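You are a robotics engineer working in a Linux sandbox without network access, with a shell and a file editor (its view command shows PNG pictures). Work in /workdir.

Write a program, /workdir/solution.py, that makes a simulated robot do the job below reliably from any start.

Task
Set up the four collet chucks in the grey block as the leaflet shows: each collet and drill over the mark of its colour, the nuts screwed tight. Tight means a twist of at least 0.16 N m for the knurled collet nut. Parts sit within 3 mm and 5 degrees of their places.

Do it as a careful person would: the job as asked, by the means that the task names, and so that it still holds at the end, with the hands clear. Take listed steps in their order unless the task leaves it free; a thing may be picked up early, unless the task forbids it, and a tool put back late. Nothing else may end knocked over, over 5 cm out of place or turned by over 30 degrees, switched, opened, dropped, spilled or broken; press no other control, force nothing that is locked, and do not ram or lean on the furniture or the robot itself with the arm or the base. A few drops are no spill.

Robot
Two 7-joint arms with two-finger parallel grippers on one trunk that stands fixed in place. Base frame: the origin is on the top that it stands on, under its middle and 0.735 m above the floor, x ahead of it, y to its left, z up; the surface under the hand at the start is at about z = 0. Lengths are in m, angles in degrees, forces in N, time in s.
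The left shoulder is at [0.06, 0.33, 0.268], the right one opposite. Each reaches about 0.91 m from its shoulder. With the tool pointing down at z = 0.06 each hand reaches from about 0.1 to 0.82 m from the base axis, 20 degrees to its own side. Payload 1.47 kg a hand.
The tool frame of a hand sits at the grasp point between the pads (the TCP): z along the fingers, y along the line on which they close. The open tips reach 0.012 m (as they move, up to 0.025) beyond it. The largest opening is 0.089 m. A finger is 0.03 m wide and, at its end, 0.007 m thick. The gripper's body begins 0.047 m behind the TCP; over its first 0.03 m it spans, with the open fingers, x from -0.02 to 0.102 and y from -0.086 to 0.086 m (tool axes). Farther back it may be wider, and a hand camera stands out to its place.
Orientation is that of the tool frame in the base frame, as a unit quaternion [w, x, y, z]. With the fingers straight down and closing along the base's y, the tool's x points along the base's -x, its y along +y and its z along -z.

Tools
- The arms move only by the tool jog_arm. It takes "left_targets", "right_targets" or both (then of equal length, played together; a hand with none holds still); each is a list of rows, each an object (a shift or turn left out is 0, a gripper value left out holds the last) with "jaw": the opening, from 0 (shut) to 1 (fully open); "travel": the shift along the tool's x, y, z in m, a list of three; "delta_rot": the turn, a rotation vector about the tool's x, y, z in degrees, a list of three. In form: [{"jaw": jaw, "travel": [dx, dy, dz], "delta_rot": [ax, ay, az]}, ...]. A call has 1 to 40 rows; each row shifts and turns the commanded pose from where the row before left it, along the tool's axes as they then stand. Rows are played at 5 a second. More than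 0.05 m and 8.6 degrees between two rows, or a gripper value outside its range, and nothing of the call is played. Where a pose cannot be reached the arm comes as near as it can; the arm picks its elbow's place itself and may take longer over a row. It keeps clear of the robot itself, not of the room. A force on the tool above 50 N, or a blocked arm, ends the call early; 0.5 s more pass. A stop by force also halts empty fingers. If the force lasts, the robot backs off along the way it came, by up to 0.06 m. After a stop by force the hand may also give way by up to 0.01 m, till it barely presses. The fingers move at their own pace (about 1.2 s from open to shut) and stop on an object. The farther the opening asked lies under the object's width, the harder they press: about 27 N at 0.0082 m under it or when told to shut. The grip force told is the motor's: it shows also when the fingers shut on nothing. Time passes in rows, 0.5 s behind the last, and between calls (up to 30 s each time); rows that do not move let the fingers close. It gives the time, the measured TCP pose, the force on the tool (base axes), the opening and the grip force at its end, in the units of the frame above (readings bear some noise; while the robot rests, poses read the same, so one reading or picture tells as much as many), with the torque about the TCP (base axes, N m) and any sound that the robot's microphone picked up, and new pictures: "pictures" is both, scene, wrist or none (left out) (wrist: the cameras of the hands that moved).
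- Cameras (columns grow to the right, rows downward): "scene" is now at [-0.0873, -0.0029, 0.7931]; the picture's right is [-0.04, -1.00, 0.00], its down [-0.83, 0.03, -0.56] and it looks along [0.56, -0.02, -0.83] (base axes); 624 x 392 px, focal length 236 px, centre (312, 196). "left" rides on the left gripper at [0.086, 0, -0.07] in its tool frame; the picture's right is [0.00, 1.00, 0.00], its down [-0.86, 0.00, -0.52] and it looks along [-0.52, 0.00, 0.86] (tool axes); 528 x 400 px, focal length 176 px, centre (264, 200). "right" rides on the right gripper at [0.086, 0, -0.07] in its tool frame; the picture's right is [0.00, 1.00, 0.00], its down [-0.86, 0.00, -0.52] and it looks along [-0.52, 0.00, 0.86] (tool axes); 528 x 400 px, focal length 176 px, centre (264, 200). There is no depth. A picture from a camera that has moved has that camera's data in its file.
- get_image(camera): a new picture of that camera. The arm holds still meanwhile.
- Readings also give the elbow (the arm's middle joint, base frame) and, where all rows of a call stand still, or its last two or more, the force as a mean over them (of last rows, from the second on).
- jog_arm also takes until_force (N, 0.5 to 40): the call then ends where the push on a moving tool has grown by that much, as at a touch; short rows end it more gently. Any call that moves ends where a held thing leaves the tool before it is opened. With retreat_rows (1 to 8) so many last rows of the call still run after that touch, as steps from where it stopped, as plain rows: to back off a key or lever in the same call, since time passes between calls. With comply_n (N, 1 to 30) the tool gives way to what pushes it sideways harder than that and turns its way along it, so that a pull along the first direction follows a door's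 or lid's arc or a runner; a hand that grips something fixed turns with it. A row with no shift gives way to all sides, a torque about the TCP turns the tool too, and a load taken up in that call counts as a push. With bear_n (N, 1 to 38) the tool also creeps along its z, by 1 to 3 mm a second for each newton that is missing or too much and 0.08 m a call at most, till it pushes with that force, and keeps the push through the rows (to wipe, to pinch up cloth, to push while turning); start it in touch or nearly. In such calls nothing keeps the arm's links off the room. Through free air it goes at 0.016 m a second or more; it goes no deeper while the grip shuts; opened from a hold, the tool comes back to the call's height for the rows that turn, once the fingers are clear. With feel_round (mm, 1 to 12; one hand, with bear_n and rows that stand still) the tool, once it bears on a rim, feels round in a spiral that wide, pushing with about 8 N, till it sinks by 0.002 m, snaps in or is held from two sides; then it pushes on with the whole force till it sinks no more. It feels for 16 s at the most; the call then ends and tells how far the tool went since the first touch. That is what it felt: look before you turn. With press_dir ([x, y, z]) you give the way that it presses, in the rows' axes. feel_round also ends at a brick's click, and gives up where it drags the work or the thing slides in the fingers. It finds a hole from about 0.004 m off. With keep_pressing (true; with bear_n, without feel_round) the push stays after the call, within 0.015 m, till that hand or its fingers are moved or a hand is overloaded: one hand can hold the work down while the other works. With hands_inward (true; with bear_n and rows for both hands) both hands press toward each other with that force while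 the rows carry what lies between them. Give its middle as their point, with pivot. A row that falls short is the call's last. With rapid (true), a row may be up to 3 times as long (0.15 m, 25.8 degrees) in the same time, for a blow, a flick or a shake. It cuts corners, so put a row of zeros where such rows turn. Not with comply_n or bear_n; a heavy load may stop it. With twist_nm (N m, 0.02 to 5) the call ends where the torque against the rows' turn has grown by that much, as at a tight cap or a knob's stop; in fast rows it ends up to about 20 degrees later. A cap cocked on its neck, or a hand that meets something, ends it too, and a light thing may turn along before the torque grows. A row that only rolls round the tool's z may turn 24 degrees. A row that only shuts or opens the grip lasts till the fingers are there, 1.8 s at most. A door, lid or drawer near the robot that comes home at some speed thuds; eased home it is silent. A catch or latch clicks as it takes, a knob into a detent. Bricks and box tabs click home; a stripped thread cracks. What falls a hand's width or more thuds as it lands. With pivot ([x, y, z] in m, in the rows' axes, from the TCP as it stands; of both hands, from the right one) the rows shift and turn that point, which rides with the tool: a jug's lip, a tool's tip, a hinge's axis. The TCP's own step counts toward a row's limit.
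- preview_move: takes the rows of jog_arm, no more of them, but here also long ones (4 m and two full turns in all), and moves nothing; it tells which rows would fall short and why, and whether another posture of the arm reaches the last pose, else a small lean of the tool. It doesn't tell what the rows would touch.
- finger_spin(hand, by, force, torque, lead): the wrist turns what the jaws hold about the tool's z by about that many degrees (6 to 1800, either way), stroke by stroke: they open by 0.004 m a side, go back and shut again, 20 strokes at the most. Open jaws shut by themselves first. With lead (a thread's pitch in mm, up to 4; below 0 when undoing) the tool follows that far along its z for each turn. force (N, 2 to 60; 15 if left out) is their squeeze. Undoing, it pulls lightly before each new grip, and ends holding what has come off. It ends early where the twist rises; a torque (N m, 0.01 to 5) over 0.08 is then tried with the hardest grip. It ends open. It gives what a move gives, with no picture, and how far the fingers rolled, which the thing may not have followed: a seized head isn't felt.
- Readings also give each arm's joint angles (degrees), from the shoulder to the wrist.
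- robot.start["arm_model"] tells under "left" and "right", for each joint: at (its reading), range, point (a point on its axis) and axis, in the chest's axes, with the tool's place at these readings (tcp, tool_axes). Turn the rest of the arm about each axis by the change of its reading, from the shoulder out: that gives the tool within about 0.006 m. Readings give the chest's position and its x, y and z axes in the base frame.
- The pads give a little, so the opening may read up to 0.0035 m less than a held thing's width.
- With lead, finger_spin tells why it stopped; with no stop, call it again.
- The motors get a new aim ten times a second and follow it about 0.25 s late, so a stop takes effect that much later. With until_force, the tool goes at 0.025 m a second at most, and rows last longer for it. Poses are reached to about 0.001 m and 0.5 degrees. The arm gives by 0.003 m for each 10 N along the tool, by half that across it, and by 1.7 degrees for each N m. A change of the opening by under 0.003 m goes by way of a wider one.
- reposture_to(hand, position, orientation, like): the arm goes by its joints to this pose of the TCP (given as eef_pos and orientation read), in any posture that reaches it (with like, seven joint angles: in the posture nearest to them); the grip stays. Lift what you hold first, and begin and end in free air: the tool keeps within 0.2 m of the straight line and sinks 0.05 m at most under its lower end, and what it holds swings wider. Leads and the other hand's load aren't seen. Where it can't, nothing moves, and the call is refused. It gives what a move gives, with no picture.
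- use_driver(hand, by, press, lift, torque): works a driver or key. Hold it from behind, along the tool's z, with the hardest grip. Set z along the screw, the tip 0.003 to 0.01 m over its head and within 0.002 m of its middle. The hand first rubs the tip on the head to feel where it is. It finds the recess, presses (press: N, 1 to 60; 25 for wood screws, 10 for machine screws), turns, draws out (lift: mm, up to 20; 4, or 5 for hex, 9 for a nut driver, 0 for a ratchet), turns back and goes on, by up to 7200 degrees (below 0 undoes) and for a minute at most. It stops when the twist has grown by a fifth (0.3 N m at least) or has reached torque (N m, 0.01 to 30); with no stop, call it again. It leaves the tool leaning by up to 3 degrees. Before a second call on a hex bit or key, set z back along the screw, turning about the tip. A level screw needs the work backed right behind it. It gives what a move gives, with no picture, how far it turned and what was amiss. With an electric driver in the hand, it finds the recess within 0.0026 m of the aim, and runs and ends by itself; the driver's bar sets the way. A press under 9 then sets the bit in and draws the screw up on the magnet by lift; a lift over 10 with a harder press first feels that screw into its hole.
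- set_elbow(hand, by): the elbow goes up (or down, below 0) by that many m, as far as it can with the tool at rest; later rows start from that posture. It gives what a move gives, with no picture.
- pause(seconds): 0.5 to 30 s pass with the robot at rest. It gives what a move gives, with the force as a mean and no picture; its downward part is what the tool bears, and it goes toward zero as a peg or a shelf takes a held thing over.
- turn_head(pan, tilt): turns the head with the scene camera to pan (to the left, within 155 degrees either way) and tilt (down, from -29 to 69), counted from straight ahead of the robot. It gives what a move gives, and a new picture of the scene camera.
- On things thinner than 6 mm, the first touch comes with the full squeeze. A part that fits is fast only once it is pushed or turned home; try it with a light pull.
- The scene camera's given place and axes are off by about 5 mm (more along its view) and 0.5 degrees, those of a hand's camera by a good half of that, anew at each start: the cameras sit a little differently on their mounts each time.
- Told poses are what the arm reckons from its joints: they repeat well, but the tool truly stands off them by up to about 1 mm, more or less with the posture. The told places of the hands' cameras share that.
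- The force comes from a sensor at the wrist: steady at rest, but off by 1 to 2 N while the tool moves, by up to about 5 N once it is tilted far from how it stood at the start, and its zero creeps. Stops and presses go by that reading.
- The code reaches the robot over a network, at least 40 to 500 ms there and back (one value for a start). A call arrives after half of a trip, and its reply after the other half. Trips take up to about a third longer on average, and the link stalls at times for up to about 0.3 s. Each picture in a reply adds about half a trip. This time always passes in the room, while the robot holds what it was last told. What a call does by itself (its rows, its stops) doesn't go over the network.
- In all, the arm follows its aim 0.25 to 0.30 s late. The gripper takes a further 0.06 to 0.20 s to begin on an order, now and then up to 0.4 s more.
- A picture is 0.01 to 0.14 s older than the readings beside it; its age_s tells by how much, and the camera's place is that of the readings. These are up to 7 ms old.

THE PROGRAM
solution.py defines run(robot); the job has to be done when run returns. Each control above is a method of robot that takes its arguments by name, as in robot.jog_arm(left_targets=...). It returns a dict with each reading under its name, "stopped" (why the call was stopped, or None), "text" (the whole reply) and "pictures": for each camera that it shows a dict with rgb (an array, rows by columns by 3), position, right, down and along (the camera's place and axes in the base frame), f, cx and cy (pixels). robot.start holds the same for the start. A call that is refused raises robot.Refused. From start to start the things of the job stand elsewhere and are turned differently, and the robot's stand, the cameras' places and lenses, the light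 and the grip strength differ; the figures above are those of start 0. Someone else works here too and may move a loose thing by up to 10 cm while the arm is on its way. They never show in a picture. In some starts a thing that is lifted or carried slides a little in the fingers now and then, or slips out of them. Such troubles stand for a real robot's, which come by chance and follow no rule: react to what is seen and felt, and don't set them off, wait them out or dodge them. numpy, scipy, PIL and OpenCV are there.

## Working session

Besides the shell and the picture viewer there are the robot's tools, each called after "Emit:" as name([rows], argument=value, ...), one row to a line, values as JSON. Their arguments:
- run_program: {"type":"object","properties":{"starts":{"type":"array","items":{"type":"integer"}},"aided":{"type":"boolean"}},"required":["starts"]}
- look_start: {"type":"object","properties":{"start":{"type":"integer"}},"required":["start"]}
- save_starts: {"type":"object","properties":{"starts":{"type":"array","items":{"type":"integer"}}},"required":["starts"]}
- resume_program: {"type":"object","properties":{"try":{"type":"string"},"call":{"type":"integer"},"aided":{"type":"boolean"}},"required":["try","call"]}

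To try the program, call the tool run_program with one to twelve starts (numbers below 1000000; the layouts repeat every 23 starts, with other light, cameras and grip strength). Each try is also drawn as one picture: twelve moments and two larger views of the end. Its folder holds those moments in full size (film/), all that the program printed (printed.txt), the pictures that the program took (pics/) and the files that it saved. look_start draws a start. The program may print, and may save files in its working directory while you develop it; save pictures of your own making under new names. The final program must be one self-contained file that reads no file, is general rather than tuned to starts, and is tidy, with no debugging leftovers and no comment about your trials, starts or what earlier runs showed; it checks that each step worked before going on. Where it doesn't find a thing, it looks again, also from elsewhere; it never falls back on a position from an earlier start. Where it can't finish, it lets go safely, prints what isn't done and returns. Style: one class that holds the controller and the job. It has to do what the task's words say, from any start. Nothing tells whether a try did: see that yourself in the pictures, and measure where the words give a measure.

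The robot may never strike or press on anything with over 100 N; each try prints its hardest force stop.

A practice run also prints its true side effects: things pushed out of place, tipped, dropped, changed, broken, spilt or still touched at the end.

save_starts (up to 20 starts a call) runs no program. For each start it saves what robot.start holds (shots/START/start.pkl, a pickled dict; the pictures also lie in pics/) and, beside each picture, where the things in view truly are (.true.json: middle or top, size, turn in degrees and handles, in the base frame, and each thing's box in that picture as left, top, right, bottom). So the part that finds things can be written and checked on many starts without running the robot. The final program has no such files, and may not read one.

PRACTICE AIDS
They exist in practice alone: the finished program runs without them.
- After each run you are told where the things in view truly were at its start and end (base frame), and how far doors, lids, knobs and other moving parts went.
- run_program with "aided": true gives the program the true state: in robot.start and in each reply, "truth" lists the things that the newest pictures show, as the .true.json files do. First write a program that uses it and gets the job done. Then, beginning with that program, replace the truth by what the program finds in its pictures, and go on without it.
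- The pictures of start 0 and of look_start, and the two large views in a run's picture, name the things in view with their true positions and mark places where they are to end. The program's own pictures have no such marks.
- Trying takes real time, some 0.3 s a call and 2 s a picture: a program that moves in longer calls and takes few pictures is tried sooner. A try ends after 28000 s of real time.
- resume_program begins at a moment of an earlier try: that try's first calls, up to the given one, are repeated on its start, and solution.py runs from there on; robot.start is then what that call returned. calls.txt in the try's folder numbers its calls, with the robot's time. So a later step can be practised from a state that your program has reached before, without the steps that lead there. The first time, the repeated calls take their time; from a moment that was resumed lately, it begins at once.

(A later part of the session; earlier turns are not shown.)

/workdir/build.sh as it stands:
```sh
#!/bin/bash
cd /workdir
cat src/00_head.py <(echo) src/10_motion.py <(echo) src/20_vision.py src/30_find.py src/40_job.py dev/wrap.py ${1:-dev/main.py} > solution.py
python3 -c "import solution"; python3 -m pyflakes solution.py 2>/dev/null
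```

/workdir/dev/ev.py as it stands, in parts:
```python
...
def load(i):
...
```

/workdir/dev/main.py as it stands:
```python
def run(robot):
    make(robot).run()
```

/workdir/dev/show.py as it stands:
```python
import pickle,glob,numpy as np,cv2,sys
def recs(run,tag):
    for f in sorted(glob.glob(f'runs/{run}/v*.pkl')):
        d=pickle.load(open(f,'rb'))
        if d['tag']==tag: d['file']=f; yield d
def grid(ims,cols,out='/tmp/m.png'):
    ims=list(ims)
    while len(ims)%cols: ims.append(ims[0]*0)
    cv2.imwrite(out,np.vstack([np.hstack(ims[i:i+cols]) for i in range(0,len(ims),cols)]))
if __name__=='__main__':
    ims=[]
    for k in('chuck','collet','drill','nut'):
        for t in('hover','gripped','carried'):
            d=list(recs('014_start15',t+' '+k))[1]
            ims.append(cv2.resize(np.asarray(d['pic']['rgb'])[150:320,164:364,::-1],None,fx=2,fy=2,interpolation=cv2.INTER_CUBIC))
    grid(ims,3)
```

```bash
cd /workdir && head -c 29000 src/40_job.py
```

```text
    # ------------------------------------------------------------------ taking a part

    def loose(self, kind, colour):
        return [part for part in self.parts
                if part["kind"] == kind and part["colour"] in (None, colour) and not part["station"]]

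    def placed(self, kind, colour):
        return next((part for part in self.parts if part["kind"] == kind and part["station"] == colour), None)

    def may_work_at(self, hand, pose):
        """Whether fingertips and wrist keep away from the other, parked hand and from the ends of the table."""
        tip, wrist = SIDE[hand] * (pose[1] - self.block[1] - np.array([0, HAND_LENGTH]) * tool_axes(*pose[3:])[1, 2])
        return min(tip, wrist) > -0.18 and max(tip, wrist - 0.04) < WORK_HALF_WIDTH + 0.04 * SIDE[hand]

    def strain(self, hand, pose):
        """Grows as the upper arm comes down, and steeply as it nears the leaflet."""
        joints = self.posture(hand, np.asarray(pose, float))
        return 4 * max(0.0, joints[1] - 28) + 8000 * max(0.0, 0.022 - self.arm_room(hand, joints))

    def awkwardness(self, hand, pose, yaw=180.0):
        return abs(pose[3] - yaw) + self.strain(hand, pose)

    def handiest(self, places, lean):
        """Both hands, first the one that reaches some places with less strain."""
        return sorted(SIDE, key=lambda hand: max(self.strain(hand, [x, y, 0.06, 180, lean]) - SIDE[hand] * y
                                                 for x, y in places))

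    def grasp_at(self, hand, part, height, yaw, lean):
        """The pose with the pads over a part's axis, as far as what the part rests on allows."""
        tip, easy = along_part(part, height), self.easy_yaw(hand, part["foot"])
        if not upright(part):
            axis, along = part["axes"][:, 2], tool_axes(yaw, lean)[:, 2]
            tip += max(0.0, 0.008 - HALF_PAD * abs(along @ axis)) * unit(along - (along @ axis) * axis)
            floor = max(corners_of(part)[:, 2].min(), 0.0) + (-0.001 if part["kind"] == "drill" else 0.0015)
            tip[2] = max(tip[2], floor + HALF_PAD * abs(np.sin(np.radians(lean))))
        return np.array([*tip, easy + wrapped(yaw - easy), lean])

    def standing_grasps(self, hand, part):
        """The ways to take a standing part, best first."""
        kind = part["kind"]
        turn = wrapped(self.block[2] + 90 - heading_of(part["axes"][:, 0]), 180) if kind == "chuck" else 0.0
        best_yaw = 180 - 10 * SIDE[hand] - turn / 2

        def in_view(pose):
            eye = pose[:3] + tool_axes(*pose[3:]) @ (CAMERA - TIP)
            return self.clearance(np.linspace(eye_catcher(part), eye, 40)[7:], [part]) > 0.004

        poses = [self.grasp_at(hand, part, GRIP_HEIGHT[kind], yaw, lean)
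                 for yaw in range(0, 360, 10) for lean in LEANS[kind]]
        return sorted(filter(in_view, poses), key=lambda pose: self.awkwardness(hand, pose, best_yaw) - 4 * pose[4])

    def fallen_grasps(self, hand, part, detour_count):
        """The ways to take a fallen part that need a given number of detours, best first."""
        kind, axis, poses = part["kind"], part["axes"][:, 2], []
        yaws = range(0, 360, 15) if on_end(part) else [heading_of(axis), heading_of(-axis)]
        for yaw, lean in itertools.product(yaws, range(-39, MOST_LEAN, 3)):
            slant = slant_of(axis @ tool_axes(yaw, lean))
            if max(detours(kind, slant + error) for error in (-2, 2)) == detour_count:
                poses += [self.grasp_at(hand, part, height, yaw, lean) for height in grip_heights(part, slant)]
        if kind == "collet" and not on_end(part):
            # Pads that only reach its taper squeeze a collet out.
            poses = [pose for pose in poses if (pose[:3] - eye_catcher(part)) @ tool_axes(*pose[3:])[:, 2] > 0.004]
        return sorted(poses, key=lambda pose: abs(pose[4]) + 0.1 * abs(pose[3] - 180) + self.strain(hand, pose))

    def choose_grasp(self, hand, part, detour_counts=(0, 1, 2), without=None, **room):
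        """The most direct grasp that has not failed and that there is room for, also if another part were gone."""
        def untried(pose):
            return all(np.abs(wrapped(pose[3:] - failed[3:], 180)).max() > 24
                       for failed in self.failed_grasps if np.linalg.norm(pose[:3] - failed[:3]) < 0.02)

        for count in [0] if upright(part) else detour_counts:
            poses = self.standing_grasps(hand, part) if upright(part) else self.fallen_grasps(hand, part, count)
            poses = [pose for pose in poses if self.may_work_at(hand, pose) and untried(pose)]
            for gap in sorted({OPENING[part["kind"]], *(least_opening(part, pose) for pose in poses)}, reverse=True):
                fitting = [pose for pose in poses if least_opening(part, pose) <= gap]
                pose = self.best_pose(hand, fitting, gap, spare=[part, without], **room)
                if pose is not None:
                    return pose
        return None

    def opening_at(self, pose, part):
        """The usual opening for a part if there is room for it, else the least."""
        usual = OPENING[part["kind"]]
        return usual if self.room(pose, self.hand_points(usual), [part]) > 0.0015 else least_opening(part, pose)

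    def choose_hand(self, part, colour, without=None):
        """The hand that can best take a part to the station of a colour, or None."""
        hands = self.handiest([part["foot"][:2], self.station(colour)], LEANS[part["kind"]][0])
        return next((hand for count, hand in itertools.product(range(1 if upright(part) else 3), hands)
                     if self.choose_grasp(hand, part, [count], without) is not None), None)

    def come_round(self, hand, part):
        """Brings the open fingers round a part, following it if it has been moved a little."""
        for _ in range(4):
            pose = self.choose_grasp(hand, part)
            if pose is None:
                raise RuntimeError("there is no room to take it")
            hover = corners_of(part)[:, 2].max() + 0.018 + HALF_PAD * abs(np.sin(np.radians(pose[4])))
            self.travel(hand, at_height(pose, hover), gap=self.opening_at(pose, part))
            for lowered in (False, True):
                before, view = dict(part), self.look(hand)
                seen = self.sight([view], part, from_above=not lowered)
                unclear = not upright(before) and not (seen and part["share"] > 0.55)
                if lowered and (unclear or self.half_hidden(view, before)):
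                    part.update(before)
                    return
                if not seen:
                    self.failed_grasps.append(pose)
                    self.forget(part)
                    raise RuntimeError("it is no longer where it was seen")
                turn = heading_of(part["axes"][:, 2]) - heading_of(before["axes"][:, 2])
                turn = 0.0 if on_end(part) else wrapped(turn)
                shift = (part["foot"] + about("z", turn) @ (pose[:3] - before["foot"]) - pose[:3])[:2]
                if np.linalg.norm(shift) > 0.004 or abs(turn) > 10 or upright(part) != upright(before):
                    break
                pose = pose + [*shift, 0, turn, 0]
                if np.linalg.norm(shift) > 0.0004 or abs(turn) > 1:
                    self.move(hand, at_height(pose, self.pose[hand][2]))
                if lowered:
                    return
                if self.lower(hand, pose[2], 4, step=0.005) > pose[2] + 0.0035:
                    self.failed_grasps.append(pose)
                    break
            self.move(hand, at_height(self.pose[hand], hover), step=0.015)
        raise RuntimeError("the fingers did not get round it")

    def pick(self, hand, part):
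        self.use(hand)
        self.come_round(hand, part)
        narrowest = width_of(part) if upright(part) else min(width_of(part), SHANK_WIDTH)
        if not narrowest - 0.0035 < self.set_gap(hand, 0) < width_of(part) + 0.0035:
            self.set_gap(hand, self.opening_at(self.pose[hand], part))
            self.failed_grasps.append(self.pose[hand])
            self.forget(part)
            raise RuntimeError("the fingers did not close on it")
        part["stood at"] = self.pose[hand] if upright(part) else None
        self.take_hold(hand, part)
        self.move(hand, raised(self.pose[hand], 0.04), step=0.012)
        if part["kind"] == "chuck" and not upright(part):
            # A chuck is heavy enough to droop between the fingers.
            lifted = raised(self.pose[hand], 0.05)
            self.move(hand, lifted, np.append(lifted[:4], min(lifted[4], 0)), step=0.012)
            self.sight_held(hand, self.look(hand))

    def take_hold(self, hand, part):
        """Records how a part sits between the fingers, which bring its axis into their middle plane."""
        tip, tool = self.measured_pose(hand)[:3], self.measured(hand)[1]
        axes = tool.T @ part["axes"]
        squared = cv2.Rodrigues(np.cross(axes[:, 2], unit(axes[:, 2] * [1, 0, 1])))[0]
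        foot = tool.T @ (part["foot"] - tip) * [1, 0, 1]
        part["grip"] = new_part(part["kind"], part["colour"], foot, squared @ axes)
        self.held[hand] = part

    def carried(self, hand, pose=None):
        """A copy of the held part, where it is with the hand as it stands or in a pose."""
        if pose is None:
            tip, tool = self.measured_pose(hand)[:3], self.measured(hand)[1]
        else:
            tip, tool = np.asarray(pose[:3], float), tool_axes(*pose[3:])
        part = self.held[hand]
        return dict(part, foot=tip + tool @ part["grip"]["foot"], axes=tool @ part["grip"]["axes"])

    def slant(self, hand):
        return slant_of(self.held[hand]["grip"]["axes"][:, 2])

    def still_holds(self, hand):
        return self.held[hand] is not None and self.gap(hand) > 0.4 * width_of(self.held[hand])

    def let_go(self, hand):
        """Opens the fingers and lifts them off the part, which is returned as it was left."""
        part = self.held[hand]
        part.update(self.carried(hand))
        self.set_gap(hand, self.opening_at(self.pose[hand], part))
        self.held[hand] = None
        self.move(hand, raised(self.pose[hand], 0.03), step=0.015)
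        return part

    def put_down(self, hand, pose):
        self.travel(hand, raised(pose, 0.08))
        self.lower(hand, min(pose[2] - 0.006, 0.015), 4)
        part = self.let_go(hand)
        if part["stood at"] is None:
            part.update(settled(part))
        self.last_seen = part["foot"][:2]

    def open_space(self, part, shift=0.0):
        """How far a part, if shifted, is from other things; the table's far edge counts as having no space."""
        corners = corners_of(part) + shift
        return self.clearance(corners, [part]) if corners[:, 0].max() < self.block[0] + WORK_DEPTH else -1.0

    def free_spot(self, hand):
        """The pose that puts the held part on the table where it can be taken better than it is held now."""
        kind = self.held[hand]["kind"]
        spots = [self.block[:2] + [x, SIDE[hand] * y]
                 for x in np.arange(-0.04, 0.17, 0.025) for y in np.arange(-0.09, 0.38, 0.03)]
        spots.sort(key=lambda spot: np.hypot(*(spot - self.pose[hand][:2])))
        for lean, margin in itertools.product(resting_leans(kind, self.slant(hand))[:1], (0.04, 0.02, 0.01)):
            height = -corners_of(self.carried(hand, [0, 0, 0, 0, lean]))[:, 2].min()
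            for spot, turn in itertools.product(spots, (0, -80, 80)):
                pose = np.array([*spot, height, self.easy_yaw(hand, spot) + turn, lean])
                part = settled(self.carried(hand, pose))
                if (self.open_space(part) > margin and self.may_work_at(hand, pose)
                        and self.best_pose(hand, [pose], OPENING[kind], least=0.008) is not None):
                    detour_count = int(tilt_of(part) > 170)
                    grasp = self.choose_grasp(hand, part, [detour_count], enough=margin / 2, least=margin / 2)
                    if grasp is not None and self.strain(hand, grasp) < 2 / margin:
                        return pose
        raise RuntimeError("there is no free spot to put it on")

    def drag(self, part):
        """Rolls or slides a hemmed-in part toward the open under the shut fingertips; returns whether it could."""
        crest, top, points = eye_catcher(part)[:2], prisms_of(part)[0][-1], self.hand_points(0)
        ways = [about("z", heading)[:, 0] for heading in range(0, 360, 15)]
        for way in sorted(ways, key=lambda way: -self.open_space(part, 0.016 * way)):
            rooms = np.array([self.distances(corners_of(part) + far * way, [part]) for far in (0, 0.008, 0.016)])
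            if (rooms < np.minimum(rooms[0] - 0.002, 0.001)).any():
                continue
            for ahead, hand, turn in itertools.product((-0.01, 0, 0.01), self.handiest([crest], 0), (0, 180)):
                easy = self.easy_yaw(hand, crest)
                yaw = easy + wrapped(heading_of(way) + turn - easy)
                start, end = (np.array([*(crest + far * way[:2]), top, yaw, 0]) for far in (ahead, 0.028 - ahead))
                if all(self.may_work_at(hand, pose) and self.reaches(hand, pose)
                       and self.room(pose, points, [part]) > 0.001 for pose in (start, end)):
                    self.use(hand)
                    self.travel(hand, raised(start, 0.02), gap=0.001)
                    self.lower(hand, top - 0.004, 3, step=0.0015)
                    self.move(hand, raised(self.pose[hand], -0.002))
                    self.note("drag", self.pose[hand] * 1000, top * 1000, self.force(hand))
                    self.move(hand, at_height(end, self.pose[hand][2]), step=0.003, until_force=15)
                    self.note("drag", self.pose[hand] * 1000, top * 1000, self.force(hand))
                    self.move(hand, raised(self.pose[hand], 0.04), step=0.012)
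                    self.forget(part)
                    return True
        return False

    # ------------------------------------------------------------------ setting a part in

    def holding(self, hand, foot, yaw):
        """The pose that holds the part upright with its foot at a point."""
        lean = self.slant(hand)
        return np.array([*(foot - self.carried(hand, [0, 0, 0, yaw, lean])["foot"]), yaw, lean])

    def flats_along_rails(self, hand, yaw):
        """The nearest yaw at which the held chuck's flats lie along the rails."""
        chuck = self.carried(hand, self.holding(hand, np.zeros(3), yaw))
        return yaw + wrapped(self.block[2] + 90 - heading_of(chuck["axes"][:, 0]), 180)

    def seating_yaw(self, hand, colour):
        """The easiest yaw at which there is room to set the held part in."""
        part, yaws = self.held[hand], range(90, 271, 10)
        if part["kind"] == "chuck":
            yaws = [self.flats_along_rails(hand, yaw) for yaw in (90, 270)]
        poses = [self.holding(hand, [*self.station(colour), SEAT[part["kind"]]], yaw) for yaw in yaws]
        poses.sort(key=lambda pose: self.awkwardness(hand, pose))
        for gap in (OPENING[part["kind"]], least_opening(self.carried(hand), self.pose[hand])):
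            pose = self.best_pose(hand, poses, gap, enough=0.004)
            if pose is not None:
                return pose[3]
        if part["stood at"] is not None:
            self.failed_grasps.append(part["stood at"])
        raise RuntimeError("there is no room to set it in")

    def lane_to(self, hand, goal):
        """Poses that take a load low over the open table before the block, instead of over the work."""
        (x, y, z), lane = self.pose[hand][:3], self.block[0] + LANE_OFFSET
        corner = max(x, lane), self.block[1] + np.clip(y - self.block[1], -LANE_HALF_LENGTH, LANE_HALF_LENGTH)
        poses = [np.array([*place, z, *goal[3:]]) for place in np.linspace(corner, (lane, goal[1]), 9)]
        poses = list(itertools.takewhile(lambda pose: self.reaches(hand, pose, margin=0.02), poses))
        return poses[:1] * bool(x < lane - 0.025) + poses[-1:]

    def line_up(self, hand, colour, entry):
        """Brings the held part over a station; returns the hand's yaw and the station's place as seen now."""
        height = entry + HEADROOM[self.held[hand]["kind"]]
        for again in range(3):
            goal = self.holding(hand, [*self.station(colour), height], self.seating_yaw(hand, colour))
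            self.travel(hand, goal, via=() if again else self.lane_to(hand, goal))
            view = self.look(hand)
            if not self.sight_held(hand, view):
                break
        return goal[3], self.station_in(view, colour)

    def insert(self, hand, colour):
        """Lowers the held part into its seat, feeling round if need be; returns whether it was felt to bottom."""
        kind = self.held[hand]["kind"]
        entry = {"chuck": RAIL_TOP, "nut": SEAT["drill"] + DRILL_LENGTH[colour]}.get(kind, RIM[kind])
        yaw, place = self.line_up(hand, colour, entry)
        yaw = self.flats_along_rails(hand, yaw) if kind == "chuck" else yaw
        offsets, turns, above = list(PECKS), list(WIGGLES), entry + 0.006
        while offsets and turns:
            aim = place + about("z", yaw)[:2, :2] @ offsets[0]
            over = self.holding(hand, [*aim, above], yaw + turns[0])
            seated = raised(over, SEAT[kind] - above)
            if self.arm_room(hand, self.posture(hand, seated)) < 0.004 or not LEAST_LEAN - 8 < over[4] < MOST_LEAN:
                break
            if over[2] > self.pose[hand][2]:
                self.move(hand, at_height(self.pose[hand], over[2]), step=0.006)
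            self.move(hand, at_height(over, self.pose[hand][2]), step=0.004, turn=2)
            self.lower(hand, seated[2] - 0.008, PUSH[kind])
            if not self.still_holds(hand):
                raise RuntimeError("it slipped out of the fingers")
            if self.carried(hand)["foot"][2] > DEEP[kind]:
                self.sight_held(hand, self.look(hand))
            height = self.carried(hand)["foot"][2]
            self.note("lowered", kind, colour, offsets[0] * 1000, turns[0], height * 1000, self.force(hand))
            if height < SEAT[kind] - 0.006:
                break
            if height < DEEP[kind]:
                return abs(height - SEAT[kind]) < 0.0015
            if kind == "chuck" and height < 0.016:
                turns, above = turns[1:], 0.016
            else:
                offsets, above = offsets[1:], max(height, RIM[kind]) + 0.004
        if kind == "drill":
            self.held[hand]["stood at"] = None
        raise RuntimeError("it did not go into its seat")

    def check_seat(self, hand, part, colour):
        """Looks whether a part that was let go has sunk into its seat."""
        self.forget(part)
        seat = SEAT[part["kind"]]
        found = self.in_seat(self.look(hand), part, colour, seat)
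        for yaw in (180, 180 - 50 * SIDE[hand]):
            if not found:
                self.travel(hand, [*self.station(colour) + [0.02, 0], 0.2, yaw, 0], gap=FULL_GAP)
                found = self.in_seat(self.look(hand), part, colour, seat)
        if found:
            part.update(found)
            self.parts.append(part)
        if not found or found["foot"][2] > seat + 0.0028:
            raise RuntimeError("it does not sit in its seat")

    def set_in(self, hand, colour):
        """Sets the held part in, and makes sure by feel or by sight that it sits in its seat."""
        try:
            bottomed = self.insert(hand, colour)
        except RuntimeError:
            if self.still_holds(hand) or np.hypot(*(self.pose[hand][:2] - self.station(colour))) > 0.02:
                raise
            bottomed = False
        part = self.let_go(hand)
        if not bottomed or part["stood at"] is None:
            self.check_seat(hand, part, colour)
        part.update(station=colour, foot=np.append(self.station(colour), SEAT[part["kind"]]), axes=self.seated_axes())

    def make_room(self, parts, colour):
        """Makes room to take one of some hemmed-in parts, by moving a neighbour aside or else the part itself."""
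        neighbours = [other for other in self.parts if other["kind"] in ("collet", "nut") and not other["station"]]
        for part, other in itertools.product(parts, neighbours):
            if 0 < np.linalg.norm(other["foot"] - part["foot"]) < 0.13:
                hand = self.choose_hand(part, colour, without=other) and self.choose_hand(other, colour)
                if hand:
                    self.pick(hand, other)
                    self.put_down(hand, self.free_spot(hand))
                    return
        part = parts[0]
        self.last_seen = part["foot"][:2]
        self.failed_grasps.clear()
        if upright(part) or not self.drag(part):
            self.attempts[part["kind"], colour] += 3
            raise RuntimeError("there is no room to take it")

    def bring(self, kind, colour):
        """Takes a part to the station of a colour or, if that takes several steps, does the next of them."""
        def can_wait(part):
            return upright(part) and all(np.hypot(*(part["foot"][:2] - self.station(mark))) > 0.04 for mark in COLOURS)

        parts = sorted(self.loose(kind, colour), key=lambda part: (can_wait(part), -part["foot"][1]))
        for part in parts:
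            hand = self.choose_hand(part, colour)
            if hand:
                self.pick(hand, part)
                if part["stood at"] is None and detours(kind, self.slant(hand)):
                    self.put_down(hand, self.free_spot(hand))
                else:
                    self.set_in(hand, colour)
                return
        self.make_room(parts, colour)

    def set_all(self, kind):
        """One step of the leaflet: a part of a kind goes to each station that is ready for it."""
        def hemmed_in(colour):
            parts = self.loose(kind, colour)
            return bool(parts) and all(self.choose_grasp(hand, part, least=0.006) is None
                                       for part in parts for hand in SIDE)

        below = KINDS[:KINDS.index(kind)]
        while True:
            colours = [colour for colour in self.order if all(self.placed(other, colour) for other in below)
                       and not self.placed(kind, colour) and self.attempts[kind, colour] < MOST_ATTEMPTS]
            if not colours:
                return
            colours.sort(key=lambda colour: self.station(colour)[1] * (1 if kind in ("collet", "drill") else -1))
            colour = min(colours, key=lambda colour: (self.attempts[kind, colour] // 4, hemmed_in(colour)))
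            self.attempts[kind, colour] += 1
            try:
                if self.attempts[kind, colour] > 1 or not self.loose(kind, colour):
                    self.search(kind, colour)
                self.bring(kind, colour)
            except self.mishaps as mishap:
                print("The %s for the %s mark: %s" % (kind, colour, mishap))
                self.recover()

    def put_back(self, hand):
        """Puts a part that is still held back where it stood, or on a free spot."""
        if self.still_holds(hand):
            pose = self.held[hand]["stood at"]
            self.put_down(hand, self.free_spot(hand) if pose is None else pose)

    def withdraw(self, hand):
        """Lowers a part that is still held on to what is under it, lets go and lifts the hand."""
        if self.still_holds(hand):
            with contextlib.suppress(*self.mishaps):
                self.lower(hand, 0.02, 4)
        if self.held[hand]:
            self.forget(self.carried(hand))
            self.held[hand] = None
        if self.state[hand + "_finger_force"] > 3:
            self.set_gap(hand, self.gap(hand) + 0.012)
        if self.pose[hand][2] < 0.19:
            self.move(hand, at_height(self.pose[hand], 0.2), step=0.02)

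    def recover(self):
        """After a mishap, leaves both hands empty and above everything."""
        for hand, step in itertools.product(SIDE, (self.put_back, self.withdraw)):
            try:
                step(hand)
            except self.mishaps as mishap:
                print("Freeing the %s hand: %s" % (hand, mishap))

    # ------------------------------------------------------------------ screwing

    def twist(self, hand, centre):
        """The torque on the hand about the vertical through a place."""
        lever = self.measured(hand)[0] - [*centre, 0.0]
        return self.state[hand + "_ft_torque"][2] + np.cross(lever, self.force(hand))[2]

    def stroke(self, hand, pose_at, first, last, pace):
        """Turns the nut between the open fingers by one stroke; returns how far it went and the twist that it took."""
        centre = pose_at(first)[:2]
        self.move(hand, pose_at(first))
        idle = self.twist(hand, centre)
        if abs(self.set_gap(hand, 0) - NUT_WIDTH) > 0.0035:
            raise RuntimeError("the fingers did not close on it")
        while self.pose[hand][3] > last + 0.5 and self.twist(hand, centre) - idle < TIGHT_TWIST:
            if self.twist(hand, centre) - idle < 0.1 and self.pose[hand][3] > last + 4:
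                self.move(hand, pose_at(last), turn=pace, twist_nm=0.18)
                if self.twist(hand, centre) - idle >= 0.1 or self.pose[hand][3] < last + 0.5:
                    continue
            self.move(hand, pose_at(max(last, self.pose[hand][3] - 4)))
        loaded = self.twist(hand, centre)
        self.note("stroke", first - self.pose[hand][3], loaded - idle, self.force(hand))
        self.set_gap(hand, SCREWING_GAP)
        return first - self.pose[hand][3], loaded - self.twist(hand, centre)

    def tighten(self, colour):
        """Screws a nut down. The drill is too long to go inside the hand, so the hand leans and swings round it."""
        nut = self.placed("nut", colour)
        hand = self.handiest([nut["foot"][:2]], SCREWING_LEAN)[0]
        points = self.hand_points(SCREWING_GAP)
        own = [self.placed(kind, colour) for kind in ("chuck", "collet", "nut")]

        def pose_at(yaw):
            return np.array([*nut["foot"][:2], SCREWING_HEIGHT, yaw, SCREWING_LEAN])

        def end_of_swing(sense):
            for yaw in middle + sense * np.arange(1, 71):
                pose = pose_at(yaw)
                if (not self.reaches(hand, pose) or self.strain(hand, pose) > most
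                        or self.room(pose, points, own) < 0.004):
                    break
            return yaw - sense

        middle = 180 + self.block[2]
        most = self.strain(hand, pose_at(middle)) + 60
        first, last = end_of_swing(1), end_of_swing(-1)
        self.note("swing", colour, hand, first, last, most)
        if first - last < 12:
            raise RuntimeError("there is no room to turn it")
        self.use(hand)
        self.travel(hand, pose_at(middle), gap=SCREWING_GAP)
        total, hard_strokes = 0.0, 0
        while hard_strokes < 2 and total < MOST_TURN:
            turn, twist = self.stroke(hand, pose_at, first, last, 8 if total + first - last < THREAD_TURN else 4)
            total += max(turn, 10)
            hard_strokes = hard_strokes + 1 if twist > ENOUGH_TWIST else 0
        self.move(hand, pose_at(middle))
        self.move(hand, raised(pose_at(middle), 0.045), step=0.015)
        found = self.in_seat(self.look(hand), nut, colour, TIGHT_SEAT)
        self.note("screwed", colour, total, twist)
        if hard_strokes < 2:
            raise RuntimeError("it did not come tight")
        if total < 0.8 * THREAD_TURN and not (found and found["foot"][2] < TIGHT_SEAT + 0.002):
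            raise RuntimeError("it jammed before it was down")
        self.tight.add(colour)

    def tighten_all(self):
        for colour in sorted(self.order, key=lambda colour: self.station(colour)[1]) * 2:
            if self.placed("nut", colour) and colour not in self.tight:
                try:
                    self.tighten(colour)
                except self.mishaps as mishap:
                    print("The nut at the %s mark: %s" % (colour, mishap))
                    self.recover()

    # ------------------------------------------------------------------ the job

    def get_bearings(self):
        self.unwind()
        self.find_leaflet()
        self.find_block()
        views = []
        for hand in SIDE:
            self.use(hand)
            self.calibrate(hand)
            views += self.survey(hand)
        self.take_stock(views, fallen=False)

    def report(self):
        undone = ["the %s at the %s mark is not set" % pair
                  for pair in itertools.product(KINDS, COLOURS) if not self.placed(*pair)]
        undone += ["the nut at the %s mark is not tight" % colour for colour in COLOURS if colour not in self.tight]
        print("Not done: %s." % "; ".join(undone) if undone else "All four chucks are set up and their nuts are tight.")

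    def run(self):
        try:
          
```

```bash
cd /workdir && tail -c +29001 src/40_job.py; cat dev/snaps.py; cat dev/wrap.py
```

```text
  self.get_bearings()
            for _ in range(2):
                self.attempts.clear()
                for kind in KINDS:
                    self.set_all(kind)
            self.tighten_all()
            self.park_both()
        except self.mishaps as mishap:
            print("Stopped: %s" % mishap)
            self.recover()
        self.report()
"""usage: snaps.py main.py run:call:code ..."""
import sys
print('SNAPS={')
for a in sys.argv[1:]:
    run,n,code=a.split(':',2); n=int(n)
    t=[float(l.split()[1]) for l in open('/workdir/runs/%s/calls.txt'%run) if l.split()[0]==str(n)][0]
    print('%r:(%r,%r),'%(t,open('/workdir/runs/%s/s%04d.pkl'%(run,n),'rb').read(),code))
print('''}
def run(robot):
    blob,code=SNAPS[min(SNAPS,key=lambda t:abs(t-robot.start['time_s']))]
    J=make(robot); d=pickle.loads(blob); J.__dict__.update(d)
    def until(kind,colour,n=5):
        for i in range(n):
            if J.placed(kind,colour): break
            try:
                if i or not J.loose(kind,colour): J.search(kind,colour)
                J.bring(kind,colour)
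            except J.mishaps as e:
                print(e); J.recover()
        print('placed',bool(J.placed(kind,colour)))
    exec(code,dict(globals(),J=J,until=until))
''')


import pickle, traceback, time
CN={'six':'red','eight':'yellow','ten':'green','twelve':'blue'}
def fmt(x): return np.round(x,2).tolist() if isinstance(x,(np.ndarray,float,np.floating)) else x
class Spy:
    def __init__(s,robot): s.r=robot; s.start=robot.start; s.Refused=robot.Refused; s.n=0; s.job=None; s.truth=robot.start.get('truth',[])
    def __getattr__(s,name):
        def call(**k):
            s.n+=1; r=getattr(s.r,name)(**k)
            if r.get('truth') and name=='get_image': s.truth=r['truth']
            if name!='get_image':
                for l in r['text'].split('\n'):
                    if l and not l.startswith(('left_','right_','chest','head','time_s','left joints allow','right joints allow','stops so','hardest')) and 'as was asked' not in l and 'amount asked' not in l: s.job.note('   >',name,l[:160])
                for h in SIDE:
                    if s.job and s.job.arm_room(h,r[h+'_joint angles'])<0.008: s.job.note('   NEAR LEAFLET',h,s.job.arm_room(h,r[h+'_joint angles'])*1000)
                if r['right_elbow'][1]<-0.42: s.job.note('   ELBOW',r['right_elbow'],r['right_joint angles'])
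            return r
        return call
class Dev(ChuckSetter):
    count=0
    def note(self,*a):
        if a[0]=='blobs' and not a[2]: return
        if a[0]=='locate':
            f=max(a[2],key=lambda f:(self.convincing(f),f['share'])); a=(traceback.extract_stack(limit=3)[0].name.replace('<genexpr>','sight'),f['kind'],f['colour'],((f['foot']-a[1]['foot'])*1000).round(1),f['share'],f['count'],f['paint'],*self.err(f))
        print('%4d %6.1f'%(self.robot.n,self.state['time_s']),*map(fmt,a),file=open('log.txt','a'))
    def err(self,p):
        L={'chuck':.086,'collet':.035,'nut':.023}.get(p['kind']) or DRILL_LENGTH[p['colour']]; c=along_part(p,L/2)
        T=[t for t in self.robot.truth if t['name'].split()[-1]==p['kind'] and CN.get(t['name'].split()[0])==p['colour']]
        if not T: return ()
        t=min(T,key=lambda t:np.linalg.norm(t['centre']-c)); return 'err',((c-t['centre'])*1000).round(1),'tilt',t['tilt'],'yaw',t['yaw']
    def look(self,hand):
        r=self.robot.get_image(camera=hand); self.count+=1
        st=traceback.extract_stack(limit=2)[0].name
        pickle.dump(dict(hand=hand,tag=st,call=self.robot.n,pic=dict(r['pictures'][hand]),truth=r.get('truth',[]),state={k:v for k,v in self.state.items() if k not in('pictures','truth','text')},mount=self.mount[hand],block=self.block,self=self.snap()),open('v%03d.pkl'%self.count,'wb'))
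        return self.view_of(hand,r['pictures'][hand])
    def snap(self): return {k:v for k,v in self.__dict__.items() if k not in('robot','state','mishaps')}
    def mark(self,name):
        self.note('==',name,'v%03d'%self.count); pickle.dump(self.snap(),open('s%04d.pkl'%self.robot.n,'wb'))
    def take_stock(self,views,fallen):
        t=time.process_time(); super().take_stock(views,fallen); self.note('stock',time.process_time()-t,self.missing(),[(p['kind'],p['colour'],(p['foot']*1000).round().tolist(),p['axes'][:,2].round(2).tolist()) for p in self.parts if not upright(p) or (p['foot'][2]>0.01 and not p['station'])])
    def bring(self,kind,colour):
        self.mark('bring %s %s'%(kind,colour)); super().bring(kind,colour)
    def pick(self,hand,part):
        ChuckSetter.pick(self,hand,part); self.note("picked",part['kind'],hand,(raised(self.pose[hand],-.04)*[1000,1000,1000,1,1]).round(),'slant',self.slant(hand),self.gap(hand)*1000,self.state[hand+'_joint angles'])
    def put_down(self,hand,pose):
        self.note('put down',(pose*[1000,1000,1000,1,1]).round()); super().put_down(hand,pose)
    def tighten(self,colour):
        self.mark('tighten '+colour); super().tighten(colour); self.note('true',*self.err(dict(self.placed('nut',colour),foot=self.placed('nut',colour)['foot']*[1,1,0]+[0,0,TIGHT_SEAT])))
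    def recover(self):
        self.note('TROUBLE',traceback.format_exc().strip().split('\n')[-1][:150],[f.name for f in traceback.extract_tb(__import__('sys').exc_info()[2])]); super().recover(); self.mark('recovered')
def make(robot,cls=None):
    spy=Spy(robot); job=(cls or Dev)(spy); spy.job=job; return job
def _drag(self,part):
    r=ChuckSetter.drag(self,part); self.note('dragged',r,part['kind'],(eye_catcher(part)*1000).round(),[(self.pose[h]*[1000,1000,1000,1,1]).round().tolist() for h in SIDE]); return r
Dev.drag=_drag
def slid(J,slides):
    pick=J.pick
    def p(hand,part):
        s=slides.pop(part['colour'],0)*0.001 if upright(part) else 0
        GRIP_HEIGHT['drill']=0.055+s
        try: pick(hand,part)
        finally: GRIP_HEIGHT['drill']=0.055
        g=part['grip']; g['foot']=g['foot']+s*g['axes'][:,2]; J.note('SLID',s*1000)
    Dev.pick=staticmethod(p); J.attempts.clear(); J.set_all('drill')
def trace(J,chunk=4):
    jog=J.jog
    def j(hand,rows,**o):
        if o or not J.held[hand]: return jog(hand,rows,**o)
        for i in range(0,len(rows),chunk):
            s=jog(hand,rows[i:i+chunk]); q=J.state[hand+'_joint angles']; p=J.measured_pose(hand)
            J.note('  trace',(p*[1000,1000,1000,1,1]).round(),q,'room %.0f'%(J.arm_room(hand,q)*1000),'model',J.posture(hand,p).round()[:2],'%.0f'%(J.arm_room(hand,J.posture(hand,p))*1000))
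            if s: return s
    Dev.jog=staticmethod(j)
```

```bash
cd /workdir && python3 dev/snaps.py "049_start18:437:until('nut','red',1)" "049_start6:389:until('drill','yellow',1)" > /tmp/main.py; ./build.sh /tmp/main.py; grep -n leant runs/04[79]*/log.txt runs/05*/log.txt | cut -c1-200
```

```text
runs/049_start17/log.txt:55: 111  189.7    > jog_arm the right upper arm leant on something, up to 19 N
runs/049_start18/log.txt:198: 448  817.0    > jog_arm the right upper arm leant on something, up to 4 N
runs/049_start18/log.txt:199: 449  819.1    > jog_arm the right upper arm leant on something, up to 11 N
runs/049_start18/log.txt:200: 450  825.5    > jog_arm the right upper arm leant on something, up to 10 N
runs/049_start18/log.txt:201: 451  826.8    > jog_arm the right upper arm leant on something, up to 10 N
runs/049_start6/log.txt:187: 402  699.8    > jog_arm the left upper arm leant on something, up to 8 N
runs/050_start18/log.txt:17:  19  811.8    > jog_arm the right upper arm leant on something, up to 8 N
runs/050_start18/log.txt:18:  20  818.1    > jog_arm the right upper arm leant on something, up to 7 N
runs/050_start18/log.txt:20:  21  819.3    > jog_arm the right upper arm leant on something, up to 7 N
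runs/051_start6/log.txt:10:  17  705.3    > jog_arm the left upper arm leant on something, up to 7 N
```

Emit:
resume_program(try="049_start18", call=437, aided=true)

```text
start 18: the program ran to its end; ended at 825 s after 24 calls; force stops 0; side effects: none; picture: runs/055_start18/film.png
truly, at the start (base frame, m): collet chuck middle [0.487, -0.284, 0.048], turned -174.0 degrees; six millimetre collet middle [0.563, 0.202, 0.018], turned 65.0 degrees; six millimetre drill middle [0.325, 0.317, 0.05], turned 95.0 degrees; collet chuck middle [0.45, -0.208, 0.048], turned 136.0 degrees; eight millimetre collet middle [0.489, 0.416, 0.018], turned 102.0 degrees; eight millimetre drill middle [0.319, 0.393, 0.053], turned 95.0 degrees; collet chuck middle [0.414, -0.319, 0.048], turned -144.0 degrees; ten millimetre collet middle [0.442, 0.428, 0.018], turned 77.0 degrees; ten millimetre drill middle [0.328, 0.279, 0.056], turned 95.0 degrees; collet chuck middle [0.378, -0.243, 0.048], turned 81.0 degrees; twelve millimetre collet middle [0.437, 0.252, 0.018], turned 92.0 degrees; twelve millimetre drill middle [0.322, 0.355, 0.059], turned 95.0 degrees; knurled collet nut middle [0.555, -0.089, 0.012], turned -27.0 degrees; knurled collet nut middle [0.474, -0.049, 0.012], turned 38.0 degrees; knurled collet nut middle [0.514, 0.027, 0.012], turned 19.0 degrees; knurled collet nut middle [0.496, 0.144, 0.012], turned 15.0 degrees
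truly, at the end (base frame, m): collet chuck middle [0.41, 0.002, 0.049], turned -90.0 degrees; six millimetre collet middle [0.41, -0.072, 0.088], turned 75.0 degrees; six millimetre drill middle [0.41, -0.072, 0.115], turned 143.0 degrees; collet chuck middle [0.41, 0.153, 0.049], turned 90.0 degrees; eight millimetre collet middle [0.41, 0.003, 0.088], turned 107.0 degrees; eight millimetre drill middle [0.41, 0.003, 0.118], turned 143.0 degrees; collet chuck middle [0.41, -0.072, 0.049], turned 90.0 degrees; ten millimetre drill middle [0.41, 0.078, 0.121], turned 105.0 degrees; collet chuck middle [0.41, 0.078, 0.049], turned 91.0 degrees; twelve millimetre drill middle [0.409, 0.153, 0.124], turned 105.0 degrees; knurled collet nut middle [0.545, -0.078, 0.021], turned 17.0 degrees; knurled collet nut middle [0.41, 0.002, 0.098], turned 28.0 degrees; knurled collet nut middle [0.41, 0.078, 0.098], turned -45.0 degrees; knurled collet nut middle [0.41, 0.153, 0.098], turned 24.0 degrees; chuck board middle [0.432, -0.263, 0.017], turned 116.0 degrees; drill block middle [0.323, 0.337, 0.016], turned 94.0 degrees
placed False
```

Emit:
resume_program(try="049_start6", call=389, aided=true)

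```text
start 6: the program ran to its end; ended at 729 s after 28 calls; force stops 0; side effects: none; picture: runs/056_start6/film.png
truly, at the start (base frame, m): collet chuck middle [0.402, -0.358, 0.048], turned 128.0 degrees; six millimetre collet middle [0.569, 0.262, 0.018], turned 114.0 degrees; collet chuck middle [0.446, -0.287, 0.048], turned 78.0 degrees; eight millimetre collet middle [0.488, 0.389, 0.018], turned 107.0 degrees; eight millimetre drill middle [0.297, 0.427, 0.053], turned 78.0 degrees; collet chuck middle [0.334, -0.316, 0.048], turned 158.0 degrees; ten millimetre collet middle [0.419, 0.44, 0.018], turned 119.0 degrees; ten millimetre drill middle [0.274, 0.315, 0.056], turned 78.0 degrees; collet chuck middle [0.378, -0.245, 0.048], turned 23.0 degrees; twelve millimetre collet middle [0.468, 0.336, 0.018], turned 108.0 degrees; twelve millimetre drill middle [0.29, 0.389, 0.059], turned 78.0 degrees; knurled collet nut middle [0.526, -0.114, 0.012], turned 18.0 degrees; knurled collet nut middle [0.505, -0.033, 0.012], turned 14.0 degrees; knurled collet nut middle [0.549, 0.092, 0.012], turned 10.0 degrees; knurled collet nut middle [0.427, 0.243, 0.012], turned -8.0 degrees; chuck board middle [0.39, -0.301, 0.017], turned 58.0 degrees
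truly, at the end (base frame, m): collet chuck middle [0.41, -0.072, 0.049], turned 90.0 degrees; six millimetre collet middle [0.409, -0.073, 0.088], turned 123.0 degrees; six millimetre drill middle [0.409, -0.073, 0.115], turned 108.0 degrees; collet chuck middle [0.41, 0.077, 0.049], turned 89.0 degrees; eight millimetre collet middle [0.41, 0.003, 0.088], turned 119.0 degrees; eight millimetre drill middle [0.41, 0.003, 0.118], turned -59.0 degrees; collet chuck middle [0.41, 0.003, 0.049], turned 90.0 degrees; ten millimetre collet middle [0.409, 0.077, 0.088], turned 117.0 degrees; ten millimetre drill middle [0.274, 0.315, 0.056], turned 78.0 degrees; collet chuck middle [0.41, 0.153, 0.049], turned 90.0 degrees; twelve millimetre collet middle [0.41, 0.153, 0.088], turned -75.0 degrees; twelve millimetre drill middle [0.29, 0.39, 0.059], turned 78.0 degrees; knurled collet nut middle [0.526, -0.114, 0.012], turned 18.0 degrees; knurled collet nut middle [0.505, -0.033, 0.012], turned 14.0 degrees; knurled collet nut middle [0.549, 0.092, 0.012], turned 10.0 degrees; knurled collet nut middle [0.427, 0.243, 0.012], turned -8.0 degrees
placed True
```

```bash
cd /workdir && cut -c1-220 runs/055_start18/log.txt; echo; cut -c1-220 runs/056_start6/log.txt
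```

```text
   0  782.1 == bring nut red v098
   5  790.6 sight nut None [0.1, -0.5, -0.1] 0.79 107.0 1.0 err [1.3, -1.2, -0.7] tilt 180 yaw -132.0
   5  790.6 sight nut None [-0.6, 1.6, 0.0] 0.63 73.0 1.0 err [0.6, 0.9, -0.6] tilt 180 yaw -132.0
   8  793.9 sight nut None [-0.1, 0.5, -0.0] 0.87 80.0 1.0 err [1.2, -0.7, -0.7] tilt 180 yaw -132.0
  11  798.2 picked nut right [501.0, -93.0, 13.0, 105.0, -36.0] slant 143.94 42.2 [13.3, 21.2, 0.9, 121.0, 49.3, 50.4, 52.6]
  11  798.2 put down [546.0, -80.0, 20.0, 287.0, 54.0]

   0  677.8 == bring drill yellow v095
   8  693.4 sight drill yellow [-0.4, -0.9, -0.1] 0.57 77.0 0.54 err [0.6, -0.5, -0.3] tilt 90 yaw 4.0
  11  696.9 sight drill yellow [6.2, 0.9, -0.4] 0.55 78.0 0.5 err [-0.1, -0.3, -0.6] tilt 90 yaw 4.0
  13  700.3 picked drill left [519.0, 278.0, 12.0, 280.0, 51.0] slant -38.78 7.9 [27.3, 35.9, -0.5, 102.1, -39.1, 80.8, 146.9]
  20  712.6 held drill [-1.83, -0.0, -0.03, 0.0, -0.0, -0.01] 0.73
  22  721.2 lowered drill yellow [0.0, 0.0] 0 68.87 [0.8, -0.3, 1.0]
  25  723.6 in_seat drill yellow [-0.2, 0.4, -1.0] 0.44 40.0 0.75 err [0.3, -0.0, -1.0] tilt 0 yaw -59.0
  28  728.4 in_seat drill yellow [-0.0, 0.1, 1.1] 0.61 27.0 0.95 err [-0.2, -0.5, 1.1] tilt 0 yaw -59.0
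```

```bash
cd /workdir && ls /tmp/droop_* | wc -l; cat dev/off.py; python3 - <<'P'
import pickle,glob
f=sorted(glob.glob('/tmp/droop_*.pkl'))[0]
d=pickle.load(open(f,'rb')); print(f,type(d), d.keys() if isinstance(d,dict) else len(d))
P
sed -n 35,75p runs/049_start17/log.txt | cut -c1-200
```

```text
34
"""offline helpers"""
import pickle,glob,sys,time,os
sys.path.insert(0,'/workdir/dev')
exec(''.join(open(f).read() for f in sorted(glob.glob('/workdir/src/*.py'))))
from show import grid
np.set_printoptions(precision=2,suppress=True,linewidth=200)
CN={'six':'red','eight':'yellow','ten':'green','twelve':'blue'}
def job(d):
    J=ChuckSetter.__new__(ChuckSetter); J.state=d['state']; J.mount={h:d['mount'] for h in SIDE}; J.held={h:None for h in SIDE}; J.order=COLOURS; J.parts=[]; J.boxes={}; J.block=None; J.leaflet=None
    if d['block'] is not None: J.set_block(d['block'])
    return J
def view(J,d): J.state=d['state']; return J.view_of(d['hand'],d['pic'])
def tparts(d):
    o=[]
    for t in d['truth']:
        k=t['name'].split()[-1]
        if k in('chuck','collet','drill','nut'): o.append(dict(kind=k,colour=CN.get(t['name'].split()[0]),foot=np.array(t['centre'])-[0,0,t['size'][2]/2+0.0005*(k in('collet','nut') and t['centre'][2]<.03)],axes=about('z',t['yaw']),identity=object(),tilt=t['tilt'],centre=np.array(t['centre']),yaw=t['yaw']))
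    return o
def tboxes(J,d):
    for t in d['truth']:
        if t['name'].split()[-1] in('board','block'): J.boxes[t['name']]=(np.array(t['centre'][:2]),t['yaw'],np.array(t['size'][:2])/2,t['foot_top_z'][1])
def recs(pat,tags=None):
    for f in sorted(glob.glob(f'/workdir/runs/{pat}/v*.pkl')):
        d=pickle.load(open(f,'rb')); d['file']=f[14:]
        if tags is None or d['tag'] in tags: yield d
def draw(J,v,parts,half=50,scale=4,at=None):
    c=J.project(v,parts[0]['foot']+parts[0]['axes']@pieces(parts[0]['kind'],parts[0]['colour'])[0][2].mean(0) if at is None else at).round().astype(int)
    M=np.float32([[scale,0,scale*(half-c[0])],[0,scale,scale*(half-c[1])]])
    im=cv2.warpAffine(np.clip(v['rgb'][...,::-1]*1.2,0,255).astype(np.uint8),M,(2*half*scale,)*2,flags=cv2.INTER_CUBIC)
    for p in parts:
        a,n,ch=J.outline(v,pieces(p['kind'],p['colour']),p['foot'],p['axes']); px=J.project(v,p['foot']+a@p['axes'].T)
        for q in px: cv2.circle(im,tuple(((q-c+half)*scale).round().astype(int).tolist()),1,(255,0,255),-1)
    return im
def job2(d):
    J=ChuckSetter.__new__(ChuckSetter); J.holes=collections.defaultdict(list); J.__dict__.update(d['self']); J.state=d['state']
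    if 'boxes' in d['self']: J.fixtures={k:(*b[:3],0,b[3]) for k,b in J.boxes.items()}
    return J
def rec(run,n): 
    d=pickle.load(open('/workdir/runs/%s/v%03d.pkl'%(run,n),'rb')); J=job2(d); return d,J,view(J,d)
/tmp/droop_032_start1020_044.pkl <class 'dict'> dict_keys(['hand', 'tag', 'call', 'pic', 'truth', 'state', 'mount', 'block', 'self', 'file'])
  94  139.6 sight nut None [1.2, -0.8, 0.0] 0.2 19.33 1.0 err [-1.9, 0.3, -0.6] tilt 0 yaw 25.0
  94  139.6 sight nut None [-0.0, 0.4, 0.0] 0.85 72.33 1.0 err [-0.6, 1.0, -0.6] tilt 0 yaw 14.0
  94  139.6 sight nut None [-0.0, -1.3, -0.1] 0.41 41.67 1.0 err [-0.5, -0.7, -0.7] tilt 0 yaw 14.0
  94  139.6 sight nut None [0.4, 0.0, 0.0] 0.71 47.0 1.0 err [-0.6, 0.5, -0.6] tilt 0 yaw 3.0
  94  139.6 sight nut None [0.7, -1.1, -0.0] 0.36 28.33 1.0 err [-0.2, -0.7, -0.6] tilt 0 yaw 3.0
  94  139.6 sight collet red [-0.1, 0.6, 0.0] 0.89 48.0 0.89 err [-0.6, 0.7, -0.4] tilt 0 yaw 76.0
  94  139.6 sight collet yellow [0.1, 0.1, 0.0] 0.88 61.33 0.73 err [-0.3, 0.7, -0.4] tilt 0 yaw 71.0
  94  139.6 sight collet blue [-0.1, 0.6, -0.0] 0.8 50.67 0.73 err [-1.3, 1.1, -0.4] tilt 0 yaw 93.0
  94  139.6 blobs dark [0.29, 0.24, 0.2, 0.19]
  94  139.6 spot nut None [(0.4, 33), (0.35, 8), (0.34, 23), (0.33, 21), (0.29, 15), (0.29, 9)]
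  94  139.6 blobs dark [0.28, 0.2, 0.18, 0.17]
  94  139.6 spot chuck None [(0.69, 132), (0.67, 129), (0.37, 45), (0.36, 28), (0.35, 53), (0.34, 46)]
  94  139.6 stock 27.25 {('nut', None): 1} [('chuck', None, [490.0, -19.0, 5.0], [0.65, -0.03, 0.76])]
  94  139.6 == bring chuck blue v029
 103  180.9 sight chuck None [1.0, -0.5, -1.2] 0.85 152.0 1.0 err [0.3, -0.1, -1.0] tilt 41 yaw 87.0
 106  184.6 sight chuck None [0.2, 0.1, -0.2] 0.91 207.0 1.0 err [0.6, -0.1, -1.2] tilt 41 yaw 87.0
 110  189.7 held chuck [-0.16, -0.09, 0.04, 0.03, 0.0, -0.28] 0.85
 110  189.7 picked chuck right [535.0, -21.0, 107.0, 358.0, 0.0] slant -37.08 32.0 [30.6, 21.3, 2.9, 98.5, -1.1, 60.2, -143.7]
 110  189.7 TROUBLE RuntimeError: there is no room to set it in ['set_all', 'bring', 'bring', 'bring', 'set_in', 'insert', 'line_up', 'seating_yaw']
 110  189.7 put down [545.0, -19.0, 69.0, 133.0, -37.0]
 111  189.7    > jog_arm the right upper arm leant on something, up to 19 N
 115  204.7    > jog_arm heard: thud, thud
 115  206.2 == recovered v032
 125  217.2 sight nut None [0.3, 0.1, -0.0] 0.86 67.67 1.0 err [0.4, 1.3, -0.6] tilt 0 yaw 9.0
 125  217.2 sight nut None [0.2, 0.6, -0.1] 0.36 34.0 1.0 err [0.3, 1.8, -0.7] tilt 0 yaw 9.0
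 125  217.2 sight nut None [-0.2, -0.0, -0.1] 0.97 87.0 1.0 err [-0.8, 0.9, -0.7] tilt 0 yaw 14.0
 125  217.2 sight nut None [-0.3, -2.4, -0.0] 0.49 52.33 1.0 err [-0.9, -1.4, -0.6] tilt 0 yaw 14.0
 125  217.2 sight nut None [0.1, -0.1, -0.0] 0.85 57.33 1.0 err [-0.5, 0.3, -0.6] tilt 0 yaw 3.0
 125  217.2 sight nut None [1.0, -2.0, -0.0] 0.45 36.0 1.0 err [0.5, -1.6, -0.6] tilt 0 yaw 3.0
 125  217.2 sight chuck None [-7.1, -3.2, -0.0] 0.23 40.0 1.0 err [51.0, 280.8, -5.0] tilt 0 yaw -173.0
 125  217.2 blobs dark [0.43, 0.23, 0.19, 0.18]
 125  217.2 spot nut None [(0.8, 61), (0.78, 64), (0.77, 64), (0.38, 35), (0.38, 21), (0.36, 20)]
 125  217.2 blobs dark [0.2, 0.16, 0.16, 0.14]
 125  217.2 spot chuck None []
 125  217.2 stock 30.69 {('chuck', None): 1} []
 129  253.7 leaflet 11.1899995803833 [127.0, -42.0, 265.0] 3.2
 144  280.2 sight nut None [0.0, -0.0, -0.0] 0.86 67.67 1.0 err [0.4, 1.3, -0.7] tilt 0 yaw 9.0
 144  280.2 sight nut None [-0.1, 0.5, -0.1] 0.36 33.67 1.0 err [0.3, 1.8, -0.7] tilt 0 yaw 9.0
 144  280.2 sight nut None [0.2, -0.0, 0.0] 0.85 72.67 1.0 err [-0.6, 0.9, -0.7] tilt 0 yaw 14.0
 144  280.2 sight nut None [0.1, -1.5, -0.1] 0.41 41.33 1.0 err [-0.7, -0.6, -0.8] tilt 0 yaw 14.0
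 144  280.2 sight nut None [-0.0, 0.5, 0.0] 0.73 60.0 1.0 err [-0.5, 0.8, -0.6] tilt 0 yaw 3.0
```

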